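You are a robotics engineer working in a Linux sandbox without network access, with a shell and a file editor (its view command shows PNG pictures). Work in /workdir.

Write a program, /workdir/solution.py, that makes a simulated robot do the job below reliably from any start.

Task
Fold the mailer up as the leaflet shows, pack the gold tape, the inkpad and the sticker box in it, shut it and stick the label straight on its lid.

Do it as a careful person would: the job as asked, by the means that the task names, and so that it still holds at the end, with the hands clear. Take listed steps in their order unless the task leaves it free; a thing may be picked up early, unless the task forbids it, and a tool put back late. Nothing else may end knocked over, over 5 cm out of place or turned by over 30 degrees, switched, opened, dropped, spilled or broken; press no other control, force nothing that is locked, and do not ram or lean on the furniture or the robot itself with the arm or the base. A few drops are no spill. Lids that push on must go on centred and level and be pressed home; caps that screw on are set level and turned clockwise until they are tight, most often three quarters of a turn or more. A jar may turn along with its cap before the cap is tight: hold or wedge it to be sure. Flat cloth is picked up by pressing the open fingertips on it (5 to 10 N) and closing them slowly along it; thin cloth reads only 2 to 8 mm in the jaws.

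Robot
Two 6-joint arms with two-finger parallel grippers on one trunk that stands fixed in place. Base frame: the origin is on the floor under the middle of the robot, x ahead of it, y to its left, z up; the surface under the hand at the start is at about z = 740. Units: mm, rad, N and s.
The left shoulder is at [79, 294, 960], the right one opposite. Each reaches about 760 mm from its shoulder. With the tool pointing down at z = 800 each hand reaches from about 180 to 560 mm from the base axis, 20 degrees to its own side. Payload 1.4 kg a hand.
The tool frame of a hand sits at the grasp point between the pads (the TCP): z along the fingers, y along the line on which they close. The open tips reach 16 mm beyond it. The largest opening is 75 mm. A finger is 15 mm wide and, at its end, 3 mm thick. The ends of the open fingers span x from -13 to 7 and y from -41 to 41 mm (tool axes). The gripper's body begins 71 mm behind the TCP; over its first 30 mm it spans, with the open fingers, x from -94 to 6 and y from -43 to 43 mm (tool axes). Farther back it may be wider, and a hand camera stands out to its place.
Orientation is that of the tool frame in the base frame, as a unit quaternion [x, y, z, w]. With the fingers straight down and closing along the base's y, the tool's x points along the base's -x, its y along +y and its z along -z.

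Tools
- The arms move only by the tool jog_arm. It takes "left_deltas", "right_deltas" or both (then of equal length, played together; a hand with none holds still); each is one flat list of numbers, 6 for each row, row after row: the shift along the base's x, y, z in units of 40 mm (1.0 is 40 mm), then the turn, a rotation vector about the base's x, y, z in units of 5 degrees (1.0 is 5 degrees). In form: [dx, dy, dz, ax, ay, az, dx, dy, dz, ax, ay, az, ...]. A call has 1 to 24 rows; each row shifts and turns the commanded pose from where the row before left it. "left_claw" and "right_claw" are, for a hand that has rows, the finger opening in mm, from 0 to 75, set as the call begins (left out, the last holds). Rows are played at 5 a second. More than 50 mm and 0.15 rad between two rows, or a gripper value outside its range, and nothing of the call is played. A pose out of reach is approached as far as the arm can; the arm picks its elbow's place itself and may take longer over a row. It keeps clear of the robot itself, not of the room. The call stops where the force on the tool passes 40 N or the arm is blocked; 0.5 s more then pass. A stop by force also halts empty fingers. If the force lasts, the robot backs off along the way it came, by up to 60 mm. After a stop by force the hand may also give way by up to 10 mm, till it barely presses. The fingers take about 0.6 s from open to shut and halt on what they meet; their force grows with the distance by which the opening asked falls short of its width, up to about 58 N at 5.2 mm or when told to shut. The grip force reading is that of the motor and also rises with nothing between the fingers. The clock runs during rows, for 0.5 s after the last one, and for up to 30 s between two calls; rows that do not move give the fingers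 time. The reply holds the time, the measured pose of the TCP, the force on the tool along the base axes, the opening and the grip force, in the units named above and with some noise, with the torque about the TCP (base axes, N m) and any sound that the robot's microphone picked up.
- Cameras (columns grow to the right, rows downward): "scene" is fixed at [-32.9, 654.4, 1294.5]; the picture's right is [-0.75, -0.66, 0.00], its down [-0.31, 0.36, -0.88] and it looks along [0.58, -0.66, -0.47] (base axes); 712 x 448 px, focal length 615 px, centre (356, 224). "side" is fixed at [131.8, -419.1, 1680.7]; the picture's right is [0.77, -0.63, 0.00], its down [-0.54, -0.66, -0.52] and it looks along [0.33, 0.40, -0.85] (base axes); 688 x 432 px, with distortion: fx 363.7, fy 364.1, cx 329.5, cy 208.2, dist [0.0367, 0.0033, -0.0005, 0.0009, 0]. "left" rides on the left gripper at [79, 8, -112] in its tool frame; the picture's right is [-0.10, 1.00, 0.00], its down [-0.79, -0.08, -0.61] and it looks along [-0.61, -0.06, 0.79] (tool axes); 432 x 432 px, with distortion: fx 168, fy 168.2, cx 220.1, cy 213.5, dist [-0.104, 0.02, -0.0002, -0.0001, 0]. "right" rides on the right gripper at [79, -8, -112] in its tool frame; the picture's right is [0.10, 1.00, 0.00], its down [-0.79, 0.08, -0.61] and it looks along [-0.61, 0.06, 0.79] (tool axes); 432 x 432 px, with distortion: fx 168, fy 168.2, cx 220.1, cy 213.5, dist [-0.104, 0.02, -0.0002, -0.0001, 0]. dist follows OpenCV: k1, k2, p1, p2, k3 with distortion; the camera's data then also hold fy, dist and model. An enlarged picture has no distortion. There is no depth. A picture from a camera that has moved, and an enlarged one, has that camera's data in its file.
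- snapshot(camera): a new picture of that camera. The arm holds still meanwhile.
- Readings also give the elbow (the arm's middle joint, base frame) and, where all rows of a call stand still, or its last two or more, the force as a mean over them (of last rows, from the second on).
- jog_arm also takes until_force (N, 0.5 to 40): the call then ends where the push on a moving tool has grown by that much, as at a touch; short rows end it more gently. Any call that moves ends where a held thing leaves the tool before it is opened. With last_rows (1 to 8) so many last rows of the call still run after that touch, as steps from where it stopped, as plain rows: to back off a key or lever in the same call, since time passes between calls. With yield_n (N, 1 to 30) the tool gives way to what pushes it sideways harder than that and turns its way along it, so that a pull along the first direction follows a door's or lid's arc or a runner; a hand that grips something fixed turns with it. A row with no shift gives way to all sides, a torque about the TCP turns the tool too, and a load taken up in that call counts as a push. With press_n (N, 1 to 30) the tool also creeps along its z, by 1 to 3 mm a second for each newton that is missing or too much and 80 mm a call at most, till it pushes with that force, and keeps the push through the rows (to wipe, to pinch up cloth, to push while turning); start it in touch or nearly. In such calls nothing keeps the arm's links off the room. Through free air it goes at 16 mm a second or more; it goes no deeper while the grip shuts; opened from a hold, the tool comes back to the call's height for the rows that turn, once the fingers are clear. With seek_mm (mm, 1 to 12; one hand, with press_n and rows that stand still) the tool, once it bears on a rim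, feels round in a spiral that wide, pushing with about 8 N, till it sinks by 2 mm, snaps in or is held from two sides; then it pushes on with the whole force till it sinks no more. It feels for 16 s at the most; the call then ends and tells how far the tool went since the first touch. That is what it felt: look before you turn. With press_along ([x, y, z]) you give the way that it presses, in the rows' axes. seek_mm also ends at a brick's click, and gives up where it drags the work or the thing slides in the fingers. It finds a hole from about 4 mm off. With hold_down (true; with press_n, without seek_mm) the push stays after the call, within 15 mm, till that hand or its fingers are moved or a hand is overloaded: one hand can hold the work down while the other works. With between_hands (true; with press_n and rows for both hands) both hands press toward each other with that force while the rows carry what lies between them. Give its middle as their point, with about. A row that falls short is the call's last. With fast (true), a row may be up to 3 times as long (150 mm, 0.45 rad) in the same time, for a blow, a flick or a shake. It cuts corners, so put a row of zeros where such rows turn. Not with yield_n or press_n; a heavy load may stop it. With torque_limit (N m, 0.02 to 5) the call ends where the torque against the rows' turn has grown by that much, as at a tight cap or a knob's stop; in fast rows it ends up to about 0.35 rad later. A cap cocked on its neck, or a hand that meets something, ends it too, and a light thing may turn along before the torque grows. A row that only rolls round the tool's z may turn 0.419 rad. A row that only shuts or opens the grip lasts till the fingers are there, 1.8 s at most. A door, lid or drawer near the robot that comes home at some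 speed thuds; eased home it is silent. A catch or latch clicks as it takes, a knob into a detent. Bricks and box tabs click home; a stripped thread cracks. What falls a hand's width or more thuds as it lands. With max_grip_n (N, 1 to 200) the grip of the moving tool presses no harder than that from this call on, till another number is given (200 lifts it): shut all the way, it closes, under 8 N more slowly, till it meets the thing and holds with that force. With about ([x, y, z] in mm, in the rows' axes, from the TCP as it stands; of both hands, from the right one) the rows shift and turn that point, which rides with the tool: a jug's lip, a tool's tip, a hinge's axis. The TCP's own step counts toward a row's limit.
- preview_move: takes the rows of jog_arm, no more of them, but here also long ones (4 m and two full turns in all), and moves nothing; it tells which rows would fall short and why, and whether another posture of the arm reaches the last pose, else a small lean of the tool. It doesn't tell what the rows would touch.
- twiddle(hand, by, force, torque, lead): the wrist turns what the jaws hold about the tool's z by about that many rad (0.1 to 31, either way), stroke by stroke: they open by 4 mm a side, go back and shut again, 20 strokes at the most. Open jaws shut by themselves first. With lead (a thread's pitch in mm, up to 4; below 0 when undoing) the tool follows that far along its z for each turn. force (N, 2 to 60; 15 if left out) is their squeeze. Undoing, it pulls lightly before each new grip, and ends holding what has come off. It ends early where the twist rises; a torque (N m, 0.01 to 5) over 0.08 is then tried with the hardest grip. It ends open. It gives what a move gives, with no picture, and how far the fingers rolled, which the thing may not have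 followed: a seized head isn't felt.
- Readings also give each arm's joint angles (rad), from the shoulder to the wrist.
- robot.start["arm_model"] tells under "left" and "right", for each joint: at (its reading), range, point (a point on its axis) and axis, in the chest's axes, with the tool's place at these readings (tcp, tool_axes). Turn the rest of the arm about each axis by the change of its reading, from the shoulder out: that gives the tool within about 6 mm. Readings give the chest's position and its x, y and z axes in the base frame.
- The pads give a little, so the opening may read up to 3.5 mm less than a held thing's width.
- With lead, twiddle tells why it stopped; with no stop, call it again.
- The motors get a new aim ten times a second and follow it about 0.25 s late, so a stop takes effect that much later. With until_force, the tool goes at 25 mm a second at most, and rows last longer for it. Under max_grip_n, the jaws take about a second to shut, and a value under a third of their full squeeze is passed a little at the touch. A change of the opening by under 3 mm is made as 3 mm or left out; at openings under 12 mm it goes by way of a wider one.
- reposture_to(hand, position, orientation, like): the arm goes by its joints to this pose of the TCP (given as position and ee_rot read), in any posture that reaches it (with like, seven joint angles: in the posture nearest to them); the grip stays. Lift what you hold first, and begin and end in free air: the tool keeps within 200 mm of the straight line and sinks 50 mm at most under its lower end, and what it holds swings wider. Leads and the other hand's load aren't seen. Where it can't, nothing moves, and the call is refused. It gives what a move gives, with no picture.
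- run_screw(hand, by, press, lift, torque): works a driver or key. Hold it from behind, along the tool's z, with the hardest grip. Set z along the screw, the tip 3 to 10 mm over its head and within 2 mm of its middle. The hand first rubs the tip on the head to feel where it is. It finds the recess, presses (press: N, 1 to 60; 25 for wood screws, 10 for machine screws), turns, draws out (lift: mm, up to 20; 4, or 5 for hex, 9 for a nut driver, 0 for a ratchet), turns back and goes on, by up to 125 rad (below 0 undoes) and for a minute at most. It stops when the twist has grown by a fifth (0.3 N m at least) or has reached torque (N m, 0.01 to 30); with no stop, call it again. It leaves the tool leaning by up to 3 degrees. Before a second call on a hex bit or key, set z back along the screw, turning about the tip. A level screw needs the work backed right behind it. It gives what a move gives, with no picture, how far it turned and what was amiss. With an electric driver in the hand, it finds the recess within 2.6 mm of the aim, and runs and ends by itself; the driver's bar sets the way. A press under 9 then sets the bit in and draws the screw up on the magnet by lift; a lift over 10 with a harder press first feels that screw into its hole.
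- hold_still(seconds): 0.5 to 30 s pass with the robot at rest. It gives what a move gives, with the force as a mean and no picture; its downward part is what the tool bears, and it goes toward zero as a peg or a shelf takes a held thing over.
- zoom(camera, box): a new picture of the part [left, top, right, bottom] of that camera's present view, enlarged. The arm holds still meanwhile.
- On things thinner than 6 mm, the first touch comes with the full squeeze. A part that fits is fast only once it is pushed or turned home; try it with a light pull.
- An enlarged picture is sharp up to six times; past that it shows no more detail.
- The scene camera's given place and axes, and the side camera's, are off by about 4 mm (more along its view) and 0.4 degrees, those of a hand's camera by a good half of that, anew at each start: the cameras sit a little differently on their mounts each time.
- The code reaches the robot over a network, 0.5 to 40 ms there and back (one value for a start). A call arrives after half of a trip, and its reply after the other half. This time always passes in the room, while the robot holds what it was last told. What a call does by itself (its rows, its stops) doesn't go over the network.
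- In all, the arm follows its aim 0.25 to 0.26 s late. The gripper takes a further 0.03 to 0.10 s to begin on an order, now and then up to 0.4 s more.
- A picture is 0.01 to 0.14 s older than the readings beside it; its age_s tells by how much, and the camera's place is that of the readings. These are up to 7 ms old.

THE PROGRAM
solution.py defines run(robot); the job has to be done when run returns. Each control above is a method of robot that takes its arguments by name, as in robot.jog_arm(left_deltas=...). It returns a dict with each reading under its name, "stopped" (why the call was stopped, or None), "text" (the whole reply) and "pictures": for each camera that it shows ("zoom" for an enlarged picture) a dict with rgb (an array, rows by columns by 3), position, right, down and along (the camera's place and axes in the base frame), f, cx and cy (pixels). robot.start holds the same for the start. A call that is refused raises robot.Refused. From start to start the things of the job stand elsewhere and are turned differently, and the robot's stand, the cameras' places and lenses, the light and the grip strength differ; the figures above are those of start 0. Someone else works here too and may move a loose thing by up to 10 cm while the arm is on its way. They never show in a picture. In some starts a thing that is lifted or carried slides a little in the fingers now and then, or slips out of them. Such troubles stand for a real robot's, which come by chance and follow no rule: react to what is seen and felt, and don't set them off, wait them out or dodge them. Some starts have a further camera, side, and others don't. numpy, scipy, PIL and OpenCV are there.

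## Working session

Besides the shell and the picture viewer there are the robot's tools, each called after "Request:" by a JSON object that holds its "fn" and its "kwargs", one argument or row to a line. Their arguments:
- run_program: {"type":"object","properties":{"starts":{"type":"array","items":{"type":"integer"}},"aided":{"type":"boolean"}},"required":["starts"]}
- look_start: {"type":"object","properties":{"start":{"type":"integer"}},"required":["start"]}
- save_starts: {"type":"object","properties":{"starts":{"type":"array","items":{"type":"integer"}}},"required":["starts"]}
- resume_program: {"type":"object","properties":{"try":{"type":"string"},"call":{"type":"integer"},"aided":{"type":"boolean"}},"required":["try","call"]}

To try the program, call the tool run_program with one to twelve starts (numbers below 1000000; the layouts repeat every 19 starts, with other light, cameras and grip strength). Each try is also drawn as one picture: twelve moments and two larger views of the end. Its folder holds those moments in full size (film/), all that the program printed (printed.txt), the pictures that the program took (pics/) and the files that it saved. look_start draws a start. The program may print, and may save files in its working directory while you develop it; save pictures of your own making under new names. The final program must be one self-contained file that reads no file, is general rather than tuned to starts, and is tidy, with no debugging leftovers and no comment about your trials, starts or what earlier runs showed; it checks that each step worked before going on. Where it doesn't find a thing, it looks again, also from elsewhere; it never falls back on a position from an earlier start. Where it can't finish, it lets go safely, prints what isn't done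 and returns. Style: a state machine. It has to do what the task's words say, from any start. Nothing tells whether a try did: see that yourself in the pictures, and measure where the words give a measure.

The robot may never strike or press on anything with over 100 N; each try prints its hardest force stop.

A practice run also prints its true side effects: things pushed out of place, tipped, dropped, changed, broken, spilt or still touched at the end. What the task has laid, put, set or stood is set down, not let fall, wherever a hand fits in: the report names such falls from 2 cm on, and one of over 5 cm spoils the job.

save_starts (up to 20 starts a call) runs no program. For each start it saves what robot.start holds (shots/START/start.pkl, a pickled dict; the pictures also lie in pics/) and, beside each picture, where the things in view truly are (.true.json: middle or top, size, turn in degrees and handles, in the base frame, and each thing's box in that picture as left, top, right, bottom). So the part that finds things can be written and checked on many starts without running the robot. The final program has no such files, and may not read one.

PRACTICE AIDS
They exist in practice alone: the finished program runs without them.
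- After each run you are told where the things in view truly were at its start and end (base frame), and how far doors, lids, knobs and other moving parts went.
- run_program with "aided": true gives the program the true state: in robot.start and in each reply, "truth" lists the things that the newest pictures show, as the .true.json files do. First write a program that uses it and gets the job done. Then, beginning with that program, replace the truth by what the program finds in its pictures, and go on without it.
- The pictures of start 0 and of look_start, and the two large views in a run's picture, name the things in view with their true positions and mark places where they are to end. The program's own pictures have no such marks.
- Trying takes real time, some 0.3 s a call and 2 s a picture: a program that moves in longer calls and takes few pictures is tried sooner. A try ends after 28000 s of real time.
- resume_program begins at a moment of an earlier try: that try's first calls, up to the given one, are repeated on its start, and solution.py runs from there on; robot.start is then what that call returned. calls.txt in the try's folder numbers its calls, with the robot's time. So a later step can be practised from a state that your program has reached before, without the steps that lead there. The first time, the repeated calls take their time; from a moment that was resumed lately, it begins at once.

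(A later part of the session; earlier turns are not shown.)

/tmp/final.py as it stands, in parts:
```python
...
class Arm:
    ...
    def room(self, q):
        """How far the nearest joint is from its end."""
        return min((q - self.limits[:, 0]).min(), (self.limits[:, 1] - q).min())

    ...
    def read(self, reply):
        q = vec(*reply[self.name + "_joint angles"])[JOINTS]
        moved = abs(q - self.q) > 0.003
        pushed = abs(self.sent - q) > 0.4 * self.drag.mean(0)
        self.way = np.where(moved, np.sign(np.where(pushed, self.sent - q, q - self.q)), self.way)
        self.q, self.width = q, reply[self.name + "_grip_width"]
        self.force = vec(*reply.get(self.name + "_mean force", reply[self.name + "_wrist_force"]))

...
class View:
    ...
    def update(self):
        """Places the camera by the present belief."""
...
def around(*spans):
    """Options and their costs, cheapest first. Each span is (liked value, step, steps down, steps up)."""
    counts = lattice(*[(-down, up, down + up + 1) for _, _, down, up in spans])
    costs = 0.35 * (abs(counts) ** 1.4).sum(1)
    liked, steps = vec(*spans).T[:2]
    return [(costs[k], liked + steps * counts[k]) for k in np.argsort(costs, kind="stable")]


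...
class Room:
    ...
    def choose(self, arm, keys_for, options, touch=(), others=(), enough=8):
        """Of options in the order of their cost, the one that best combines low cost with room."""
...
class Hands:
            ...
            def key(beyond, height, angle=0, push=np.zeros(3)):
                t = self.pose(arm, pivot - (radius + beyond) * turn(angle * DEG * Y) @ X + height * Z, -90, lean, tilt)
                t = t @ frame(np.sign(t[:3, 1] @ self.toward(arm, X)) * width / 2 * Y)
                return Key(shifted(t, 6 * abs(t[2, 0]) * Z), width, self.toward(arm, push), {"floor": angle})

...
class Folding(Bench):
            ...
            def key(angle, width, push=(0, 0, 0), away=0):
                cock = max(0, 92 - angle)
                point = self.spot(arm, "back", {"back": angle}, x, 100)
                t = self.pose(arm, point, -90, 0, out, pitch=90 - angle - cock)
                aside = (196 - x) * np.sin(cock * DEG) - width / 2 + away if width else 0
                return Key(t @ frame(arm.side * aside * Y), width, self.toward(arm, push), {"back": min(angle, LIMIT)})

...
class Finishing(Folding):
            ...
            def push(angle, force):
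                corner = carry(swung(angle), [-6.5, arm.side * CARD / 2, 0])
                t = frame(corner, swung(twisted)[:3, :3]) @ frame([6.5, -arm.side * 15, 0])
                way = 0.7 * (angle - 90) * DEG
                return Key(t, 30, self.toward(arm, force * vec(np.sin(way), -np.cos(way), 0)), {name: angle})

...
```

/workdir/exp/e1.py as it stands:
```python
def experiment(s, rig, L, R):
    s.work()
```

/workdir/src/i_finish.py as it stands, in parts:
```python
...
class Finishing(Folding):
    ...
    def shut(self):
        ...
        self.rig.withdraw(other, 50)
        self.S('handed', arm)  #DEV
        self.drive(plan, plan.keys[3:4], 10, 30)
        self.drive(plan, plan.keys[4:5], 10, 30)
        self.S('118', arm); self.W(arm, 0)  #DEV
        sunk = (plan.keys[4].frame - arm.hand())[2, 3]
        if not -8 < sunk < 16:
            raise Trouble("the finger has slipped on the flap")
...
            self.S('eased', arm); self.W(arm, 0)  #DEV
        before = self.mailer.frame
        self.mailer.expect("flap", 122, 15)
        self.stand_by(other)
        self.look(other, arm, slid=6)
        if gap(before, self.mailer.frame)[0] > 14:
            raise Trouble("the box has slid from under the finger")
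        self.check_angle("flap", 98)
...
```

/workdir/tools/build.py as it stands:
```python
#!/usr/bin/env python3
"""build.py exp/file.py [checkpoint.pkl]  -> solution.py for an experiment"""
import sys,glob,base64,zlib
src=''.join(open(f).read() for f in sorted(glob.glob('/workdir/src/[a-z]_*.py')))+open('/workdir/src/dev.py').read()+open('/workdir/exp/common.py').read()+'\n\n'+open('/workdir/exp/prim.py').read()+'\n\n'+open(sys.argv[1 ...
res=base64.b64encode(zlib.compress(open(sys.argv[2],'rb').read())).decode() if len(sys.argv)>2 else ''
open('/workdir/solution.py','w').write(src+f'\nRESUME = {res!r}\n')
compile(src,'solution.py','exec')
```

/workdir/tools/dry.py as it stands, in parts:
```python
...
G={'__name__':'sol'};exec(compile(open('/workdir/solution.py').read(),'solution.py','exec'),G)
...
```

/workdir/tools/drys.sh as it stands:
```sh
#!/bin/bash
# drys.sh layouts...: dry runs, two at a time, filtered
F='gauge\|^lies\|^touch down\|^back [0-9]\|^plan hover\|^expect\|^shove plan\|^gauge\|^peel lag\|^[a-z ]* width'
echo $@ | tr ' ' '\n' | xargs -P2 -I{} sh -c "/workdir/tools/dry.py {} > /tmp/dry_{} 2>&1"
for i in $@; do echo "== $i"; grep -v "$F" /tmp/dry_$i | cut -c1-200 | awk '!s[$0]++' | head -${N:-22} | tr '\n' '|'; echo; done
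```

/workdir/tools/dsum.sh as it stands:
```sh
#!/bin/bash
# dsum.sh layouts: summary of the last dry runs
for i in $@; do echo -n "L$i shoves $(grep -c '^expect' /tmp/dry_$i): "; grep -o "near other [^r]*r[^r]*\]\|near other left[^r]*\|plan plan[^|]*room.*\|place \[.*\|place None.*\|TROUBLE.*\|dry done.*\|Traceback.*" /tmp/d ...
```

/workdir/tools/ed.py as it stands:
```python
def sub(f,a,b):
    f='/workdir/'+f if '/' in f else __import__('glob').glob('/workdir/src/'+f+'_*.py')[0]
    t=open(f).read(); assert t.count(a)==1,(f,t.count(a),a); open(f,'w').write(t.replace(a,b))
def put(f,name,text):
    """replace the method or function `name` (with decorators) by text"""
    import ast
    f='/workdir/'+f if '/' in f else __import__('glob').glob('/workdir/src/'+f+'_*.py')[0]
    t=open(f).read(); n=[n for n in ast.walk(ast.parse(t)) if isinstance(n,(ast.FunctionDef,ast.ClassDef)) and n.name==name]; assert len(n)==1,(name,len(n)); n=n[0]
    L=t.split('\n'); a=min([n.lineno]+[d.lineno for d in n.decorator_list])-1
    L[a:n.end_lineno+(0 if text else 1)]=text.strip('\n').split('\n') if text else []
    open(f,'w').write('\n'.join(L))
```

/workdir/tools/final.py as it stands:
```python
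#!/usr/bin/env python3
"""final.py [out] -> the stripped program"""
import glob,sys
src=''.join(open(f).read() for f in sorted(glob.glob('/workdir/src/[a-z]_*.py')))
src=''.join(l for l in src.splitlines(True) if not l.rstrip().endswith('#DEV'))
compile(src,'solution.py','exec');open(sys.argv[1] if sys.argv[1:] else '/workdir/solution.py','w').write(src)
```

Request:
{"fn": "resume_program", "kwargs": {
  "try": "105_start122",
  "call": 627,
  "aided": true
}}

```text
start 122: the program ran to its end; ended at 1311 s after 39 calls; force stops 0; side effects: none; picture: runs/107_start122/film.png
truly, at the start (base frame, mm): mailer middle [315.0, 128.0, 753.0], turned -90.0 degrees; gold tape middle [540.0, 476.0, 760.0], turned 146.0 degrees; mailer inside top [319.0, 128.0, 755.0], turned -90.0 degrees; inkpad middle [412.0, 494.0, 760.0], turned -84.0 degrees; sticker box middle [542.0, 311.0, 760.0], turned -161.0 degrees; label middle [420.0, -161.0, 827.0], turned -90.0 degrees; mailer right front ear middle [240.0, 18.0, 753.0], turned to -0.0 degrees (shut 90.0, open 0.0); mailer right outer wall middle [315.0, 12.0, 753.0], turned to 0.0 degrees (shut 90.0, open 0.0); mailer right wall top middle [315.0, -17.0, 753.0], turned to -0.0 degrees (shut 90.0, open 0.0); mailer right inner wall middle [315.0, -45.0, 753.0], turned to -0.0 degrees (shut 90.0, open 0.0); mailer front wall middle [238.0, 128.0, 753.0], turned to 0.0 degrees (shut 90.0, open 0.0); mailer right back ear middle [391.0, 19.0, 753.0], turned to 0.0 degrees (shut 90.0, open 0.0); mailer back wall middle [392.0, 129.0, 753.0], turned to -0.0 degrees (shut 90.0, open 0.0); blue project board middle [388.0, 129.0, 746.0], turned -90.0 degrees; mailer left front ear middle [238.0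, 238.0, 753.0], turned to -0.0 degrees (shut 90.0, open 0.0); mailer left inner wall middle [314.0, 302.0, 753.0], turned to -0.0 degrees (shut 90.0, open 0.0)
truly, at the end (base frame, mm): mailer middle [439.0, 48.0, 753.0], turned -93.0 degrees; mailer inside top [443.0, 48.0, 755.0], turned -93.0 degrees; sticker box middle [438.0, 80.0, 763.0], turned 85.0 degrees; label middle [420.0, -162.0, 827.0], turned -90.0 degrees; mailer right wall top middle [435.0, -39.0, 805.0], turned to 89.3 degrees (shut 90.0, open 0.0); mailer lid middle [440.0, 48.0, 802.0], turned to 91.4 degrees (shut 90.0, open 0.0); mailer left front ear middle [414.0, 137.0, 778.0], turned to 89.4 degrees (shut 90.0, open 0.0); mailer right lid wing middle [436.0, -31.0, 784.0], turned to 88.7 degrees (shut 90.0, open 0.0); mailer front wall middle [387.0, 51.0, 779.0], turned to 89.3 degrees (shut 90.0, open 0.0); mailer right front ear middle [405.0, -38.0, 778.0], turned to 89.4 degrees (shut 90.0, open 0.0); mailer tuck flap middle [390.0, 51.0, 778.0], turned to 88.0 degrees (shut 90.0, open 0.0); mailer right inner wall middle [435.0, -35.0, 780.0], turned to 89.9 degrees (shut 90.0, open 0.0); mailer left wall top middle [443.0, 136.0, 804.0], turned to 93.0 degrees (shut 90.0, open 0.0); mailer right outer wall middle [435.0, -42.0, 779.0], turned to 89.4 degrees (shut 90.0, open 0.0); blue project board middle [388.0, 128.0, 746.0], turned -90.0 degrees; mailer left lid wing middle [444.0, 128.0, 784.0], turned to 88.7 degrees (shut 90.0, open 0.0)
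truly, parts that move: mailer right front ear turns from 90 (shut) to 0 (open) degrees: -0 at the start, -5.6 to 142.5 on the way, 89.4 at the end; mailer right outer wall turns from 90 (shut) to 0 (open) degrees: 0 at the start, 0 to 90.5 on the way, 89.4 at the end; mailer right wall top turns from 90 (shut) to 0 (open) degrees: -0 at the start, -0 to 99.3 on the way, 89.3 at the end; mailer right inner wall turns from 90 (shut) to 0 (open) degrees: -0 at the start, -0 to 108.6 on the way, 89.9 at the end; mailer front wall turns from 90 (shut) to 0 (open) degrees: 0 at the start, 0 to 91.4 on the way, 89.3 at the end; mailer right back ear turns from 90 (shut) to 0 (open) degrees: 0 at the start, -1.1 to 135.1 on the way, 89.4 at the end; mailer back wall turns from 90 (shut) to 0 (open) degrees: -0 at the start, -0 to 91.2 on the way, 91.2 at the end; mailer left front ear turns from 90 (shut) to 0 (open) degrees: -0 at the start, -0 to 90 on the way, 89.4 at the end
```

```bash
cd /workdir; cut -c1-160 runs/107_start122/log.txt | head -40
```

```text
== lid 627 t 0
#632 opened  [430,51,757,-1,4]
     l [47,30,159] miss [-2,5,-4] F [2,-0,4] w 39.8
#634 taken flap=95 [430,51,757,-1,3]
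     l [44,29,150] miss [-3,4,-6] F [2,-1,6] w 39.8
#636 handed  [430,51,756,-1,3]
#639 118 flap=124 [430,51,753,-1,0]
     l [33,29,134] miss [-9,4,-7] F [3,-0,6] w 25.8
#641 eased flap=120 [430,51,753,-1,0]
     l [34,29,136] miss [-8,3,-9] F [-2,0,-0] w 26.0
#646 saw 0.88 flap=117 LT=93(89) at [431,50,-1] err [-0.5,-0.8,-0.1]
#648 cranked lid=75 flap=101 [438,49,753,-2,0]
#650 saw 0.91  flap=101(117) LT=93(89) at [438,49,-2] err [-1,-1.5,-0.8]
#653 taken over lid=80 flap=98 RW=88 [438,49,753,-2,0]
#656 out  [439,49,753,-3,0]
#658 down lid=92 flap=88 [439,49,753,-3,0]
#660 pressed  [439,48,753,-3,0]
#666 saw 0.88  lid=91(87) LT=93(89) at [439,48,-3] err [-0.8,-0.2,-0]
== peel_label 666 t 1311
```

```bash
cd /workdir && cat > /tmp/e.py <<'E'
exec(open('/workdir/tools/ed.py').read())
sub('i','if sunk > 6:  ','if sunk > 9:  ')
sub('i','(sunk - 3) * Z','(sunk - 5) * Z')
E
python3 /tmp/e.py; grep -n "sunk" src/i_finish.py; tools/build.py exp/e1.py; (timeout 500 tools/drys.sh 3 16 >/dev/null; tools/dsum.sh 3 16); tools/final.py /tmp/final.py; python3 -m pyflakes /tmp/final.py 2>&1 | head; wc /tmp/final.py; grep -n "log(\|DEV\|truth\|pickle\|DRY" /tmp/final.py | head; head -50 /tmp/final.py
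```

```text
345:        sunk = (plan.keys[4].frame - arm.hand())[2, 3]
346:        if not -8 < sunk < 16:
348:        if sunk > 9:                                            # a flap that is bent too far does not hold the lid shut
349:            self.rig.move(arm, shifted(plan.keys[4].frame, (sunk - 5) * Z), speed=20, rest=1)
L3 shoves 0: place [405,20,12] 5.7|place [405,20,0] 4.5|place [405,50,0] 4.2|place [405,20,40] 5.7|place [405,20,0] 5.0|dabs l [-60,24] room -2 other arm 1|place [405,20,0] 4.8|dry done 860 s; cpu 143|
L16 shoves 0: place [405,20,12] 5.7|place [405,20,0] 4.5|place [405,50,0] 4.2|place [430,20,40] 3.3|place [405,20,0] 5.0|dabs l [-60,24] room -2 other arm 1|place [405,20,0] 4.7|dry done 858 s; cpu 138|
python3.13: No module named pyflakes
  2839  17919 150833 /tmp/final.py
720:    r, g, b = np.moveaxis(np.log(rgb + 8), -1, 0)
902:        pinks = [np.clip(np.log(cv2.GaussianBlur(view.rgb, (0, 0), 0.8) + 8) @ vec(1, -1, 0), 0.1, 0.5).astype(np.float32)
943:    r, g, b = np.moveaxis(np.log(rgb + 8), -1, 0)
975:        light = view.sample(pixels, np.log(rgb + 15))
import re
from collections import Counter, namedtuple
from contextlib import contextmanager, suppress
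from functools import cached_property, lru_cache, partial
from itertools import groupby

import cv2
import numpy as np
from scipy.spatial import ConvexHull
from scipy.spatial.transform import Rotation

X, Y, Z = np.eye(3)
DEG = np.pi / 180


class Trouble(Exception):
    """A step did not work out."""


# ---------------------------------------------------------------- geometry

def vec(*values):
    return np.array(values, float)


def unit(v):
    v = np.asarray(v, float)
    return v / (np.linalg.norm(v, axis=-1, keepdims=True) + 1e-12)


def cross(a, b):
    a, b = np.asarray(a), np.asarray(b)
    return a[..., [1, 2, 0]] * b[..., [2, 0, 1]] - a[..., [2, 0, 1]] * b[..., [1, 2, 0]]


def turn(v):
    """Rotation matrix of a rotation vector."""
    angle = np.sqrt(v[0] ** 2 + v[1] ** 2 + v[2] ** 2)
    if angle < 1e-12:
        return np.eye(3)
    x, y, z = v[0] / angle, v[1] / angle, v[2] / angle
    k = np.array([[0, -z, y], [z, 0, -x], [-y, x, 0]])
    return np.eye(3) + np.sin(angle) * k + (1 - np.cos(angle)) * (k @ k)


def turn_of(m):
    """Rotation vector of a rotation matrix."""
    v = vec(m[2, 1] - m[1, 2], m[0, 2] - m[2, 0], m[1, 0] - m[0, 1]) / 2
    sine, cosine = np.linalg.norm(v), (m[0, 0] + m[1, 1] + m[2, 2] - 1) / 2
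    if cosine < -0.9:
```

```bash
cd /workdir && cat tools/dry.py; cat > tools/lint.py <<'E'
#!/usr/bin/env python3
import ast,sys,re,builtins,collections
src=open(sys.argv[1]).read(); tree=ast.parse(src)
names=collections.Counter(); stores=set(); attrs=collections.Counter(); astores=set(); defs=[]
for n in ast.walk(tree):
    if isinstance(n,ast.Name): (names.update([n.id]) if isinstance(n.ctx,ast.Load) else stores.add(n.id))
    elif isinstance(n,ast.Attribute): (attrs.update([n.attr]) if isinstance(n.ctx,ast.Load) else astores.add(n.attr))
    elif isinstance(n,(ast.FunctionDef,ast.ClassDef)): defs.append(n.name); stores.add(n.name)
    elif isinstance(n,ast.arg): stores.add(n.arg)
    elif isinstance(n,ast.alias): stores.add(n.asname or n.name)
    elif isinstance(n,ast.ExceptHandler) and n.name: stores.add(n.name)
print('undefined',[n for n in names if n not in stores and not hasattr(builtins,n)])
print('unused defs',[d for d in defs if not names[d] and not attrs[d] and not d.startswith('__')])
print('unused names',[d for d in stores if not names[d] and d not in defs and d!='_'])
print('unused attrs',[a for a in astores if not attrs[a]])
sa={n.attr for n in ast.walk(tree) if isinstance(n,ast.Attribute) and isinstance(n.value,ast.Name) and n.value.id=='self' and isinstance(n.ctx,ast.Load)}
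print('self attrs never set',[a for a in sa if a not in astores and a not in defs and a not in stores])
for f in ast.walk(tree):
    if isinstance(f,ast.FunctionDef):
        ld={n.id for n in ast.walk(f) if isinstance(n,ast.Name) and isinstance(n.ctx,ast.Load)}
        st={n.id for n in ast.walk(f) if isinstance(n,ast.Name) and isinstance(n.ctx,ast.Store)}|{a.arg for a in f.args.args}
        u=st-ld-{'_','self'}
        if u: print('unused local',f.name,u)
print('long lines',[(i+1,len(l)) for i,l in enumerate(src.splitlines()) if len(l)>145])
E
chmod +x tools/lint.py; tools/lint.py /tmp/final.py
```

```text
#!/usr/bin/env python3
"""kinematic dry run of solution.py: dry.py LAYOUT [x y]  (uses the checkpoint built in, if any)"""
import sys,pickle,glob,json,os,time,numpy as np
G={'__name__':'sol'};exec(compile(open('/workdir/solution.py').read(),'solution.py','exec'),G)
s=int(sys.argv[1])%19;st=pickle.load(open(f'/workdir/shots/{s}/start.pkl','rb'))
T={}
for f in glob.glob(f'/workdir/shots/{s}/pics/*.true.json'):
    d=json.load(open(f))
    for t in (d if isinstance(d,list) else d['things']): T[t['name']]=t
if len(sys.argv)>2: T['mailer']['centre'][:2]=map(float,sys.argv[2:4]);T['mailer']['yaw']=-90
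st['truth']=[t for n,t in T.items() if not n.startswith('mailer ')]
class Fake:
    start=st;Refused=RuntimeError
    def snapshot(s,camera,box=None): return {'pictures':{camera:st['pictures'][camera]}}
    zoom=snapshot
    def reposture_to(s,**k): return {"text":"time"}
    def hold_still(s,seconds): tm[0]+=seconds; return {"text":"time"}
tm=[0]
def send(self,orders,claws=None,stops=0,**o0):
    self.clicked=True;tm[0]+=max(map(len,orders.values()))*.2+.5
    for a,r in orders.items():
        S=G['Shape'];o=self.other(a);O=[S(o,o.sent,o.claw),S(o,o.aim,o.claw)]
        d=np.array([[min(x.distance(y.skin),y.distance(x.skin)) for y in O] for x in [S(a,q,a.claw) for q in r[::2]]])
        if d.min()<int(os.environ.get('NEAR',7)): print('    near other',a.name,d.min(0).round(),'row',d.min(1).argmin()*2,'of',len(r))
        a.sent=r[-1];a.q=a.aim.copy();a.force=np.zeros(3)
        if claws and a in claws:a.claw=claws[a];a.width=max(a.claw,2) if o0.get('max_grip_n')!=14 and not a.cargo else 40
G['Rig'].hear=lambda s,r:r;G['Rig'].send=send;G['Mailer'].match=lambda *a,**k:1;G['dump']=lambda *a:0
G['Mailer'].merits=np.zeros(3);G['Mailer'].gauge=lambda s,v,h,a,b:(88 if s.angle(h)>70 else s.angle(h),1);G['Mailer'].track=lambda *a,**k:1
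fr=lambda t:G['frame'](t['centre'],G['turn'](G['Z']*(t['yaw']+90)*G['DEG']))
if 'blue project board' not in T: b=fr(T['label'])@G['frame']([-30,290,-81]);T['blue project board']=dict(centre=b[:3,3],yaw=T['label']['yaw'])
def find(s,views,c,*a,**kw):
    n=[k for k,v in G['FIGURES'].items() if v is s][0];f=fr(T[{'board':'blue project board','blank':'mailer'}.get(n,n)]);f[2,3]=c[2]
    if a[0]==30: f=G['frame'](c,G['turn'](G['Z']*.7))
    if a[0]==45: f[:3,3]=c; T[n]['centre'][:2]=c[:2]
    if a[0]==20: f=G['frame'](c,G['turn'](G['Z']*a[1]*G['DEG']))
    return f,(1 if a[0]!=3 and np.allclose(kw.get('tilt',np.eye(3)),np.eye(3)) else 0)
G['Figure'].find=find
for n in('report','before','W','S','mark','L','found'): setattr(G['Lab'],n,lambda *a,**k:{})
G['View'].find_fingers=lambda s:True;G['DRY']=int(os.environ.get('V',1));G['Lab'].mark=lambda s,n:print(n,end='; ');G['Lab'].check_angle=lambda *a:0
os.chdir('/tmp');t0=time.time()
G['run'](Fake());print('dry done',round(tm[0]),'s; cpu',round(time.time()-t0))
undefined []
unused defs ['run', 'on_level']
unused names []
unused attrs ['force']
self attrs never set []
long lines [(1943, 149), (2488, 159)]
```

```bash
cd /workdir && grep -n "on_level" src/*.py tools/*.py exp/common.py | cut -c1-160; grep -n "\.force\b" src/*.py | cut -c1-170; sed -n '1943p;2488p' /tmp/final.py
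```

```text
src/d_sight.py:63:    def on_level(self, pixels, height):
src/b_arm.py:45:        self.push, self.force = np.zeros(3), np.zeros(3)
src/b_arm.py:143:        self.force = vec(*reply.get(self.name + "_mean force", reply[self.name + "_wrist_force"]))
        return self.room.choose(arm, keys_for, around((30, 5, 1, 4), (172, 10, 2, 0), (143, 7, 3, 0)), ("lid", "flap", arm.name + " wing"), enough=4)
                    *(push(angle, 3.4) for angle in np.linspace(twisted + 5, 148 + 6 * (start > 60), 5)), push(110, 2), key(twisted, 30), key(twisted, 30, 40)]
```

```bash
cd /workdir && cat > /tmp/e.py <<'E'
exec(open('/workdir/tools/ed.py').read())
put('d','on_level','')
sub('b','        self.push, self.force = np.zeros(3), np.zeros(3)\n','        self.push = np.zeros(3)\n        self.force = np.zeros(3)  #DEV\n')
sub('b','reply[self.name + "_wrist_force"]))\n','reply[self.name + "_wrist_force"]))  #DEV\n')
sub('h','''        return self.room.choose(arm, keys_for, around((30, 5, 1, 4), (172, 10, 2, 0), (143, 7, 3, 0)), ("lid", "flap", arm.name + " wing"), enough=4)''','''        options = around((30, 5, 1, 4), (172, 10, 2, 0), (143, 7, 3, 0))
        return self.room.choose(arm, keys_for, options, ("lid", "flap", arm.name + " wing"), enough=4)''')
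sub('i',''' 5)), push(110, 2), key(twisted, 30), key(twisted, 30, 40)]''',''' 5)),
                    push(110, 2), key(twisted, 30), key(twisted, 30, 40)]''')
sub('tools/dry.py',"open('/workdir/solution.py')","open(os.environ.get('SRC','/workdir/solution.py'))")
sub('tools/dry.py',"for n in('report'","G.setdefault('Lab',G['Job'])\nfor n in('report'")
E
python3 /tmp/e.py; tools/final.py /tmp/final.py; tools/lint.py /tmp/final.py; (SRC=/tmp/final.py timeout 550 tools/drys.sh 3 2 >/dev/null; tail -n 3 /tmp/dry_3 /tmp/dry_2)
```

```text
undefined []
unused defs ['run']
unused names []
unused attrs []
self attrs never set []
long lines []
==> /tmp/dry_3 <==
dry done 860 s; cpu 136

==> /tmp/dry_2 <==
    near other right [ 6. 15.] row 0 of 3
dry done 1023 s; cpu 221
```

```bash
cd /workdir && tools/final.py && cp solution.py bak/final_108.py && cp -r src bak/src_108 && md5sum solution.py
```

```text
bc20e1414bd2d166f3a74735ed056d62  solution.py
```

Request:
{"fn": "run_program", "kwargs": {
  "starts": [136,138,139,140,141,144,145,147,149,152,153,161]
}}

```text
start 136: the program ran to its end; ended at 1181 s after 587 calls; force stops 0; side effects: none; picture: runs/108_start136/film.png
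truly, at the start (base frame, mm): mailer middle [411.0, 23.0, 753.0], turned -89.0 degrees; gold tape middle [512.0, 368.0, 760.0], turned -58.0 degrees; mailer inside top [415.0, 23.0, 755.0], turned -89.0 degrees; inkpad middle [635.0, 299.0, 760.0], turned -61.0 degrees; sticker box middle [556.0, 181.0, 760.0], turned 89.0 degrees; label middle [520.0, -266.0, 827.0], turned -89.0 degrees; mailer right front ear middle [337.0, -88.0, 753.0], turned to -0.0 degrees (shut 90.0, open 0.0); mailer front wall middle [334.0, 21.0, 753.0], turned to 0.0 degrees (shut 90.0, open 0.0); mailer right outer wall middle [413.0, -94.0, 753.0], turned to 0.0 degrees (shut 90.0, open 0.0); mailer right wall top middle [413.0, -123.0, 753.0], turned to -0.0 degrees (shut 90.0, open 0.0); mailer right inner wall middle [414.0, -151.0, 753.0], turned to -0.0 degrees (shut 90.0, open 0.0); mailer left front ear middle [334.0, 131.0, 753.0], turned to -0.0 degrees (shut 90.0, open 0.0); mailer right back ear middle [488.0, -86.0, 753.0], turned to 0.0 degrees (shut 90.0, open 0.0); mailer back wall middle [488.0, 24.0, 753.0], turned to -0.0 degrees (shut 90.0, open 0.0); blue project board middle [484.0, 24.0, 746.0], turned -89.0 degrees; mailer left outer wall middle [409.0, 139.0, 753.0], turned to 0.0 degrees (shut 90.0, open 0.0)
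truly, at the end (base frame, mm): mailer middle [438.0, 49.0, 753.0], turned -94.0 degrees; gold tape middle [436.0, 40.0, 763.0], turned -142.0 degrees; mailer inside top [442.0, 49.0, 755.0], turned -94.0 degrees; inkpad middle [433.0, -1.0, 763.0], turned 176.0 degrees; sticker box middle [439.0, 87.0, 763.0], turned -3.0 degrees; label middle [440.0, 51.0, 804.0], turned -94.0 degrees; mailer right wall top middle [432.0, -38.0, 804.0], turned to 90.6 degrees (shut 90.0, open 0.0); mailer left wall top middle [445.0, 137.0, 804.0], turned to 94.0 degrees (shut 90.0, open 0.0); mailer right front ear middle [402.0, -36.0, 778.0], turned to 89.4 degrees (shut 90.0, open 0.0); mailer left front ear middle [415.0, 139.0, 778.0], turned to 89.4 degrees (shut 90.0, open 0.0); mailer right outer wall middle [431.0, -42.0, 779.0], turned to 89.4 degrees (shut 90.0, open 0.0); mailer left outer wall middle [445.0, 140.0, 779.0], turned to 89.5 degrees (shut 90.0, open 0.0); mailer right lid wing middle [433.0, -31.0, 784.0], turned to 88.8 degrees (shut 90.0, open 0.0); mailer right inner wall middle [432.0, -35.0, 780.0], turned to 88.6 degrees (shut 90.0, open 0.0); mailer left lid wing middle [445.0, 129.0, 784.0], turned to 88.7 degrees (shut 90.0, open 0.0); mailer left inner wall middle [445.0, 133.0, 779.0], turned to 85.2 degrees (shut 90.0, open 0.0)
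truly, parts that move: mailer right front ear turns from 90 (shut) to 0 (open) degrees: -0 at the start, -11.9 to 150.8 on the way, 89.4 at the end; mailer front wall turns from 90 (shut) to 0 (open) degrees: 0 at the start, 0 to 140.3 on the way, 89.3 at the end; mailer right outer wall turns from 90 (shut) to 0 (open) degrees: 0 at the start, 0 to 90.5 on the way, 89.4 at the end; mailer right wall top turns from 90 (shut) to 0 (open) degrees: -0 at the start, -0 to 98.9 on the way, 90.6 at the end; mailer right inner wall turns from 90 (shut) to 0 (open) degrees: -0 at the start, -0 to 109.7 on the way, 88.6 at the end; mailer left front ear turns from 90 (shut) to 0 (open) degrees: -0 at the start, -11.9 to 148.9 on the way, 89.4 at the end; mailer right back ear turns from 90 (shut) to 0 (open) degrees: 0 at the start, -21.2 to 136.3 on the way, 89.4 at the end; mailer back wall turns from 90 (shut) to 0 (open) degrees: -0 at the start, -0 to 145.5 on the way, 91.2 at the end

start 138: the program ran to its end; ended at 1282 s after 645 calls; force stops 0; side effects: none; picture: runs/108_start138/film.png
truly, at the start (base frame, mm): mailer middle [455.0, 77.0, 753.0], turned -89.0 degrees; gold tape middle [689.0, 394.0, 760.0], turned -66.0 degrees; mailer inside top [459.0, 77.0, 755.0], turned -89.0 degrees; inkpad middle [517.0, 363.0, 760.0], turned -118.0 degrees; sticker box middle [715.0, 229.0, 759.0], turned -28.0 degrees; label middle [563.0, -212.0, 827.0], turned -89.0 degrees; mailer right front ear middle [381.0, -34.0, 753.0], turned to -0.0 degrees (shut 90.0, open 0.0); mailer left front ear middle [378.0, 186.0, 753.0], turned to -0.0 degrees (shut 90.0, open 0.0); mailer left inner wall middle [453.0, 250.0, 753.0], turned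 to -0.0 degrees (shut 90.0, open 0.0); mailer left wall top middle [454.0, 222.0, 753.0], turned to -0.0 degrees (shut 90.0, open 0.0); mailer front wall middle [379.0, 76.0, 753.0], turned to 0.0 degrees (shut 90.0, open 0.0); mailer left outer wall middle [454.0, 193.0, 753.0], turned to 0.0 degrees (shut 90.0, open 0.0); mailer right outer wall middle [457.0, -40.0, 753.0], turned to 0.0 degrees (shut 90.0, open 0.0); mailer right wall top middle [457.0, -68.0, 753.0], turned to -0.0 degrees (shut 90.0, open 0.0); mailer right inner wall middle [458.0, -96.0, 753.0], turned to -0.0 degrees (shut 90.0, open 0.0); mailer left back ear middle [530.0, 187.0, 753.0], turned to 0.0 degrees (shut 90.0, open 0.0)
truly, at the end (base frame, mm): mailer middle [423.0, 26.0, 753.0], turned -95.0 degrees; gold tape middle [417.0, -21.0, 763.0], turned -150.0 degrees; mailer inside top [427.0, 26.0, 755.0], turned -95.0 degrees; inkpad middle [422.0, 80.0, 763.0], turned 176.0 degrees; sticker box middle [420.0, 30.0, 763.0], turned -94.0 degrees; label middle [425.0, 29.0, 804.0], turned -95.0 degrees; mailer left wall top middle [430.0, 114.0, 804.0], turned to 91.6 degrees (shut 90.0, open 0.0); mailer right wall top middle [416.0, -61.0, 804.0], turned to 92.7 degrees (shut 90.0, open 0.0); mailer left front ear middle [401.0, 116.0, 778.0], turned to 89.4 degrees (shut 90.0, open 0.0); mailer right front ear middle [387.0, -59.0, 778.0], turned to 89.4 degrees (shut 90.0, open 0.0); mailer left outer wall middle [431.0, 117.0, 779.0], turned to 89.4 degrees (shut 90.0, open 0.0); mailer right outer wall middle [416.0, -64.0, 779.0], turned to 89.5 degrees (shut 90.0, open 0.0); mailer left inner wall middle [430.0, 110.0, 780.0], turned to 87.6 degrees (shut 90.0, open 0.0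); mailer left lid wing middle [430.0, 105.0, 784.0], turned to 90.4 degrees (shut 90.0, open 0.0); mailer right inner wall middle [416.0, -57.0, 779.0], turned to 86.5 degrees (shut 90.0, open 0.0); mailer right lid wing middle [417.0, -52.0, 784.0], turned to 92.7 degrees (shut 90.0, open 0.0)
truly, parts that move: mailer right front ear turns from 90 (shut) to 0 (open) degrees: -0 at the start, -14.1 to 148.4 on the way, 89.4 at the end; mailer left front ear turns from 90 (shut) to 0 (open) degrees: -0 at the start, -14.1 to 152.2 on the way, 89.4 at the end; mailer left inner wall turns from 90 (shut) to 0 (open) degrees: -0 at the start, -0 to 111.3 on the way, 87.6 at the end; mailer left wall top turns from 90 (shut) to 0 (open) degrees: -0 at the start, -0 to 99.1 on the way, 91.6 at the end; mailer front wall turns from 90 (shut) to 0 (open) degrees: 0 at the start, 0 to 141.4 on the way, 89.3 at the end; mailer left outer wall turns from 90 (shut) to 0 (open) degrees: 0 at the start, 0 to 90.5 on the way, 89.4 at the end; mailer right outer wall turns from 90 (shut) to 0 (open) degrees: 0 at the start, 0 to 90.5 on the way, 89.5 at the end; mailer right wall top turns from 90 (shut) to 0 (open) degrees: -0 at the start, -0 to 99 on the way, 92.7 at the end
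third good: the inkpad has slipped out of the fingers

start 139: the program ran to its end; ended at 1222 s after 599 calls; force stops 0; side effects: none; picture: runs/108_start139/film.png
truly, at the start (base frame, mm): mailer middle [429.0, 58.0, 753.0], turned -90.0 degrees; gold tape middle [530.0, 298.0, 760.0], turned 48.0 degrees; mailer inside top [433.0, 58.0, 755.0], turned -90.0 degrees; inkpad middle [439.0, 300.0, 760.0], turned -68.0 degrees; sticker box middle [507.0, 403.0, 760.0], turned -3.0 degrees; label middle [531.0, -233.0, 827.0], turned -90.0 degrees; mailer right front ear middle [353.0, -52.0, 753.0], turned to -0.0 degrees (shut 90.0, open 0.0); mailer front wall middle [352.0, 58.0, 753.0], turned to 0.0 degrees (shut 90.0, open 0.0); mailer right outer wall middle [428.0, -59.0, 753.0], turned to 0.0 degrees (shut 90.0, open 0.0); mailer right wall top middle [428.0, -88.0, 753.0], turned to -0.0 degrees (shut 90.0, open 0.0); mailer right inner wall middle [428.0, -116.0, 753.0], turned to -0.0 degrees (shut 90.0, open 0.0); mailer left front ear middle [354.0, 168.0, 753.0], turned to -0.0 degrees (shut 90.0, open 0.0); mailer right back ear middle [504.0, -53.0, 753.0], turned to 0.0 degrees (shut 90.0, open 0.0); mailer back wall middle [506.0, 57.0, 753.0], turned to -0.0 degrees (shut 90.0, open 0.0); blue project board middle [502.0, 57.0, 746.0], turned -90.0 degrees; mailer left outer wall middle [430.0, 174.0, 753.0], turned to 0.0 degrees (shut 90.0, open 0.0)
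truly, at the end (base frame, mm): mailer middle [398.0, 21.0, 753.0], turned -95.0 degrees; gold tape middle [391.0, -24.0, 763.0], turned -28.0 degrees; mailer inside top [402.0, 21.0, 755.0], turned -95.0 degrees; inkpad middle [394.0, 20.0, 763.0], turned 175.0 degrees; sticker box middle [396.0, 67.0, 763.0], turned -96.0 degrees; label middle [400.0, 22.0, 804.0], turned -96.0 degrees; mailer right wall top middle [389.0, -66.0, 804.0], turned to 92.0 degrees (shut 90.0, open 0.0); mailer left wall top middle [406.0, 108.0, 804.0], turned to 90.6 degrees (shut 90.0, open 0.0); mailer right front ear middle [360.0, -63.0, 778.0], turned to 89.4 degrees (shut 90.0, open 0.0); mailer left front ear middle [377.0, 111.0, 778.0], turned to 89.4 degrees (shut 90.0, open 0.0); mailer right outer wall middle [389.0, -70.0, 779.0], turned to 89.4 degrees (shut 90.0, open 0.0); mailer left outer wall middle [406.0, 112.0, 779.0], turned to 89.4 degrees (shut 90.0, open 0.0); mailer right lid wing middle [391.0, -59.0, 784.0], turned to 88.7 degrees (shut 90.0, open 0.0); mailer right inner wall middle [390.0, -62.0, 780.0], turned to 87.2 degrees (shut 90.0, open 0.0); mailer left inner wall middle [406.0, 105.0, 780.0], turned to 88.6 degrees (shut 90.0, open 0.0); mailer left lid wing middle [406.0, 100.0, 784.0], turned to 91.7 degrees (shut 90.0, open 0.0)
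truly, parts that move: mailer right front ear turns from 90 (shut) to 0 (open) degrees: -0 at the start, -15.7 to 140.6 on the way, 89.4 at the end; mailer front wall turns from 90 (shut) to 0 (open) degrees: 0 at the start, 0 to 141.9 on the way, 89.2 at the end; mailer right outer wall turns from 90 (shut) to 0 (open) degrees: 0 at the start, 0 to 90.5 on the way, 89.4 at the end; mailer right wall top turns from 90 (shut) to 0 (open) degrees: -0 at the start, -0 to 98.9 on the way, 92 at the end; mailer right inner wall turns from 90 (shut) to 0 (open) degrees: -0 at the start, -0 to 111.3 on the way, 87.2 at the end; mailer left front ear turns from 90 (shut) to 0 (open) degrees: -0 at the start, -15.7 to 150 on the way, 89.4 at the end; mailer right back ear turns from 90 (shut) to 0 (open) degrees: 0 at the start, -29.6 to 133.8 on the way, 89.4 at the end; mailer back wall turns from 90 (shut) to 0 (open) degrees: -0 at the start, -0 to 148.8 on the way, 91.3 at the end

start 140: the program ran to its end; ended at 1499 s after 719 calls; force stops 0; side effects: none; picture: runs/108_start140/film.png
truly, at the start (base frame, mm): mailer middle [370.0, -104.0, 753.0], turned -103.0 degrees; gold tape middle [531.0, 176.0, 760.0], turned -51.0 degrees; mailer inside top [374.0, -105.0, 755.0], turned -103.0 degrees; inkpad middle [599.0, 266.0, 760.0], turned -102.0 degrees; sticker box middle [493.0, 320.0, 760.0], turned 131.0 degrees; label middle [455.0, -350.0, 827.0], turned -92.0 degrees; mailer front wall middle [295.0, -87.0, 753.0], turned to 0.0 degrees (shut 90.0, open 0.0); mailer right front ear middle [272.0, -194.0, 753.0], turned to -0.0 degrees (shut 90.0, open 0.0); mailer left front ear middle [321.0, 20.0, 753.0], turned to -0.0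 degrees (shut 90.0, open 0.0); mailer right outer wall middle [344.0, -218.0, 753.0], turned to 0.0 degrees (shut 90.0, open 0.0); mailer back wall middle [445.0, -122.0, 753.0], turned to -0.0 degrees (shut 90.0, open 0.0); mailer left outer wall middle [397.0, 9.0, 753.0], turned to 0.0 degrees (shut 90.0, open 0.0); blue project board middle [434.0, -59.0, 746.0], turned -92.0 degrees; mailer right wall top middle [337.0, -246.0, 753.0], turned to -0.0 degrees (shut 90.0, open 0.0); mailer left wall top middle [403.0, 37.0, 753.0], turned to -0.0 degrees (shut 90.0, open 0.0); mailer right back ear middle [419.0, -228.0, 753.0], turned to 0.0 degrees (shut 90.0, open 0.0)
truly, at the end (base frame, mm): mailer middle [406.0, 24.0, 753.0], turned -92.0 degrees; gold tape middle [402.0, 17.0, 763.0], turned -103.0 degrees; mailer inside top [410.0, 24.0, 755.0], turned -92.0 degrees; label middle [405.0, 29.0, 804.0], turned -91.0 degrees; mailer right wall top middle [403.0, -64.0, 805.0], turned to 90.1 degrees (shut 90.0, open 0.0); mailer left wall top middle [408.0, 112.0, 805.0], turned to 90.5 degrees (shut 90.0, open 0.0); mailer left front ear middle [379.0, 113.0, 778.0], turned to 89.4 degrees (shut 90.0, open 0.0); mailer right front ear middle [374.0, -63.0, 778.0], turned to 89.4 degrees (shut 90.0, open 0.0); mailer left outer wall middle [408.0, 115.0, 779.0], turned to 89.4 degrees (shut 90.0, open 0.0); mailer right outer wall middle [403.0, -67.0, 779.0], turned to 89.4 degrees (shut 90.0, open 0.0); mailer right lid wing middle [404.0, -56.0, 784.0], turned to 88.9 degrees (shut 90.0, open 0.0); mailer left inner wall middle [408.0, 108.0, 780.0], turned to 88.7 degrees (shut 90.0, open 0.0); mailer right inner wall middle [403.0, -60.0, 780.0],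 turned to 89.1 degrees (shut 90.0, open 0.0); mailer left lid wing middle [409.0, 104.0, 784.0], turned to 89.4 degrees (shut 90.0, open 0.0); mailer right back ear middle [432.0, -64.0, 777.0], turned to 89.4 degrees (shut 90.0, open 0.0); mailer left back ear middle [437.0, 111.0, 777.0], turned to 89.4 degrees (shut 90.0, open 0.0)
truly, parts that move: mailer front wall turns from 90 (shut) to 0 (open) degrees: 0 at the start, 0 to 143.3 on the way, 89.2 at the end; mailer right front ear turns from 90 (shut) to 0 (open) degrees: -0 at the start, -19.7 to 150.4 on the way, 89.4 at the end; mailer left front ear turns from 90 (shut) to 0 (open) degrees: -0 at the start, -19.7 to 146.9 on the way, 89.4 at the end; mailer right outer wall turns from 90 (shut) to 0 (open) degrees: 0 at the start, 0 to 90.5 on the way, 89.4 at the end; mailer back wall turns from 90 (shut) to 0 (open) degrees: -0 at the start, -0 to 148.5 on the way, 91.3 at the end; mailer left outer wall turns from 90 (shut) to 0 (open) degrees: 0 at the start, 0 to 90.5 on the way, 89.4 at the end; mailer right wall top turns from 90 (shut) to 0 (open) degrees: -0 at the start, -0 to 99.5 on the way, 90.1 at the end; mailer left wall top turns from 90 (shut) to 0 (open) degrees: -0 at the start, -1.3 to 98.7 on the way, 90.5 at the end
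raise walls: the right hand has no clear way
raise walls: the right hand has no room for this
raise walls: the card is not in the jaws

start 141: the program ran to its end; ended at 1566 s after 743 calls; force stops 0; side effects: none; picture: runs/108_start141/film.png
truly, at the start (base frame, mm): mailer middle [315.0, 128.0, 753.0], turned -90.0 degrees; gold tape middle [540.0, 476.0, 760.0], turned 146.0 degrees; mailer inside top [319.0, 128.0, 755.0], turned -90.0 degrees; inkpad middle [412.0, 494.0, 760.0], turned -84.0 degrees; sticker box middle [542.0, 311.0, 760.0], turned -161.0 degrees; label middle [420.0, -161.0, 827.0], turned -90.0 degrees; mailer right outer wall middle [315.0, 12.0, 753.0], turned to 0.0 degrees (shut 90.0, open 0.0); mailer right front ear middle [240.0, 18.0, 753.0], turned to -0.0 degrees (shut 90.0, open 0.0); mailer right wall top middle [315.0, -17.0, 753.0], turned to -0.0 degrees (shut 90.0, open 0.0); mailer right inner wall middle [315.0, -45.0, 753.0], turned to -0.0 degrees (shut 90.0, open 0.0); mailer right back ear middle [391.0, 19.0, 753.0], turned to 0.0 degrees (shut 90.0, open 0.0); mailer front wall middle [238.0, 128.0, 753.0], turned to 0.0 degrees (shut 90.0, open 0.0); mailer left front ear middle [238.0, 238.0, 753.0], turned to -0.0 degrees (shut 90.0, open 0.0); mailer left inner wall middle [314.0, 302.0, 753.0], turned to -0.0 degrees (shut 90.0, open 0.0); mailer left wall top middle [314.0, 274.0, 753.0], turned to -0.0 degrees (shut 90.0, open 0.0); mailer back wall middle [392.0, 129.0, 753.0], turned to -0.0 degrees (shut 90.0, open 0.0)
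truly, at the end (base frame, mm): mailer middle [403.0, 18.0, 753.0], turned -85.0 degrees; gold tape middle [402.0, -32.0, 763.0], turned 71.0 degrees; mailer inside top [407.0, 18.0, 755.0], turned -85.0 degrees; inkpad middle [401.0, 14.0, 763.0], turned -176.0 degrees; sticker box middle [395.0, 60.0, 763.0], turned 94.0 degrees; label middle [404.0, 19.0, 804.0], turned -85.0 degrees; mailer left wall top middle [395.0, 105.0, 804.0], turned to 91.5 degrees (shut 90.0, open 0.0); label feeder middle [475.0, -161.0, 789.0], turned -90.0 degrees; mailer right wall top middle [411.0, -70.0, 805.0], turned to 83.7 degrees (shut 90.0, open 0.0); mailer left front ear middle [365.0, 102.0, 778.0], turned to 89.4 degrees (shut 90.0, open 0.0); mailer right front ear middle [381.0, -72.0, 778.0], turned to 89.4 degrees (shut 90.0, open 0.0); mailer left outer wall middle [394.0, 108.0, 779.0], turned to 89.4 degrees (shut 90.0, open 0.0); mailer right outer wall middle [411.0, -73.0, 779.0], turned to 89.5 degrees (shut 90.0, open 0.0); mailer left inner wall middle [395.0, 101.0, 780.0], turned to 87.7 degrees (shut 90.0, open 0.0); mailer left lid wing middle [396.0, 96.0, 784.0], turned to 91.5 degrees (shut 90.0, open 0.0); mailer right inner wall middle [411.0, -66.0, 781.0], turned to 95.4 degrees (shut 90.0, open 0.0)
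truly, parts that move: mailer right outer wall turns from 90 (shut) to 0 (open) degrees: 0 at the start, -0.2 to 90.5 on the way, 89.5 at the end; mailer right front ear turns from 90 (shut) to 0 (open) degrees: -0 at the start, -12.4 to 146 on the way, 89.4 at the end; mailer right wall top turns from 90 (shut) to 0 (open) degrees: -0 at the start, -0 to 99 on the way, 83.7 at the end; mailer right inner wall turns from 90 (shut) to 0 (open) degrees: -0 at the start, -0 to 110.2 on the way, 95.4 at the end; mailer right back ear turns from 90 (shut) to 0 (open) degrees: 0 at the start, -14.6 to 138.4 on the way, 89.4 at the end; mailer front wall turns from 90 (shut) to 0 (open) degrees: 0 at the start, 0 to 140.6 on the way, 89.3 at the end; mailer left front ear turns from 90 (shut) to 0 (open) degrees: -0 at the start, -12.4 to 150.2 on the way, 89.4 at the end; mailer left inner wall turns from 90 (shut) to 0 (open) degrees: -0 at the start, -0 to 110.3 on the way, 87.7 at the end
raise walls: the card's edge slips off the finger
right seat: a move was out of reach
first good: the gold tape has slipped out of the fingers

start 144: the program ran to its end; ended at 1255 s after 607 calls; force stops 0; side effects: none; picture: runs/108_start144/film.png
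truly, at the start (base frame, mm): mailer middle [323.0, -12.0, 753.0], turned -87.0 degrees; gold tape middle [335.0, 349.0, 760.0], turned 71.0 degrees; mailer inside top [327.0, -12.0, 755.0], turned -87.0 degrees; inkpad middle [561.0, 263.0, 760.0], turned -34.0 degrees; sticker box middle [480.0, 362.0, 760.0], turned 172.0 degrees; label middle [444.0, -295.0, 827.0], turned -87.0 degrees; mailer front wall middle [247.0, -16.0, 753.0], turned to 0.0 degrees (shut 90.0, open 0.0); mailer right front ear middle [254.0, -126.0, 753.0], turned to -0.0 degrees (shut 90.0, open 0.0); mailer right outer wall middle [330.0, -128.0, 753.0], turned to 0.0 degrees (shut 90.0, open 0.0); mailer left inner wall middle [313.0, 161.0, 753.0], turned to -0.0 degrees (shut 90.0, open 0.0); mailer right wall top middle [332.0, -157.0, 753.0], turned to -0.0 degrees (shut 90.0, open 0.0); mailer left wall top middle [315.0, 133.0, 753.0], turned to -0.0 degrees (shut 90.0, open 0.0); mailer right inner wall middle [333.0, -185.0, 753.0], turned to -0.0 degrees (shut 90.0, open 0.0); mailer left outer wall middle [317.0, 104.0, 753.0], turned to 0.0 degrees (shut 90.0, open 0.0); mailer back wall middle [400.0, -7.0, 753.0], turned to -0.0 degrees (shut 90.0, open 0.0); mailer right back ear middle [405.0, -117.0, 753.0], turned to 0.0 degrees (shut 90.0, open 0.0)
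truly, at the end (base frame, mm): mailer middle [399.0, -9.0, 753.0], turned -94.0 degrees; gold tape middle [393.0, -60.0, 763.0], turned -13.0 degrees; mailer inside top [403.0, -9.0, 755.0], turned -94.0 degrees; inkpad middle [399.0, -12.0, 763.0], turned -93.0 degrees; sticker box middle [399.0, 34.0, 763.0], turned 86.0 degrees; label middle [401.0, -8.0, 804.0], turned -94.0 degrees; mailer right wall top middle [392.0, -96.0, 805.0], turned to 90.1 degrees (shut 90.0, open 0.0); mailer left wall top middle [406.0, 79.0, 804.0], turned to 91.0 degrees (shut 90.0, open 0.0); mailer left front ear middle [376.0, 81.0, 778.0], turned to 89.4 degrees (shut 90.0, open 0.0); mailer right front ear middle [363.0, -94.0, 778.0], turned to 89.4 degrees (shut 90.0, open 0.0); mailer left outer wall middle [406.0, 82.0, 779.0], turned to 89.4 degrees (shut 90.0, open 0.0); mailer right outer wall middle [392.0, -99.0, 779.0], turned to 89.4 degrees (shut 90.0, open 0.0); mailer left lid wing middle [405.0, 71.0, 784.0], turned to 88.7 degrees (shut 90.0, open 0.0); mailer left inner wall middle [405.0, 75.0, 780.0], turned to 88.2 degrees (shut 90.0, open 0.0); mailer right inner wall middle [392.0, -92.0, 780.0], turned to 89.1 degrees (shut 90.0, open 0.0); mailer right lid wing middle [393.0, -88.0, 784.0], turned to 89.3 degrees (shut 90.0, open 0.0)
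truly, parts that move: mailer front wall turns from 90 (shut) to 0 (open) degrees: 0 at the start, 0 to 142 on the way, 89.3 at the end; mailer right front ear turns from 90 (shut) to 0 (open) degrees: -0 at the start, -16.4 to 147.1 on the way, 89.4 at the end; mailer right outer wall turns from 90 (shut) to 0 (open) degrees: 0 at the start, 0 to 90.5 on the way, 89.4 at the end; mailer left inner wall turns from 90 (shut) to 0 (open) degrees: -0 at the start, -0 to 110.8 on the way, 88.2 at the end; mailer right wall top turns from 90 (shut) to 0 (open) degrees: -0 at the start, -0 to 99.7 on the way, 90.1 at the end; mailer left wall top turns from 90 (shut) to 0 (open) degrees: -0 at the start, -0 to 98.7 on the way, 91 at the end; mailer right inner wall turns from 90 (shut) to 0 (open) degrees: -0 at the start, -0 to 108.6 on the way, 89.1 at the end; mailer left outer wall turns from 90 (shut) to 0 (open) degrees: 0 at the start, 0 to 90.5 on the way, 89.4 at the end

start 145: the program ran to its end; ended at 1863 s after 885 calls; force stops 0; side effects: none; picture: runs/108_start145/film.png
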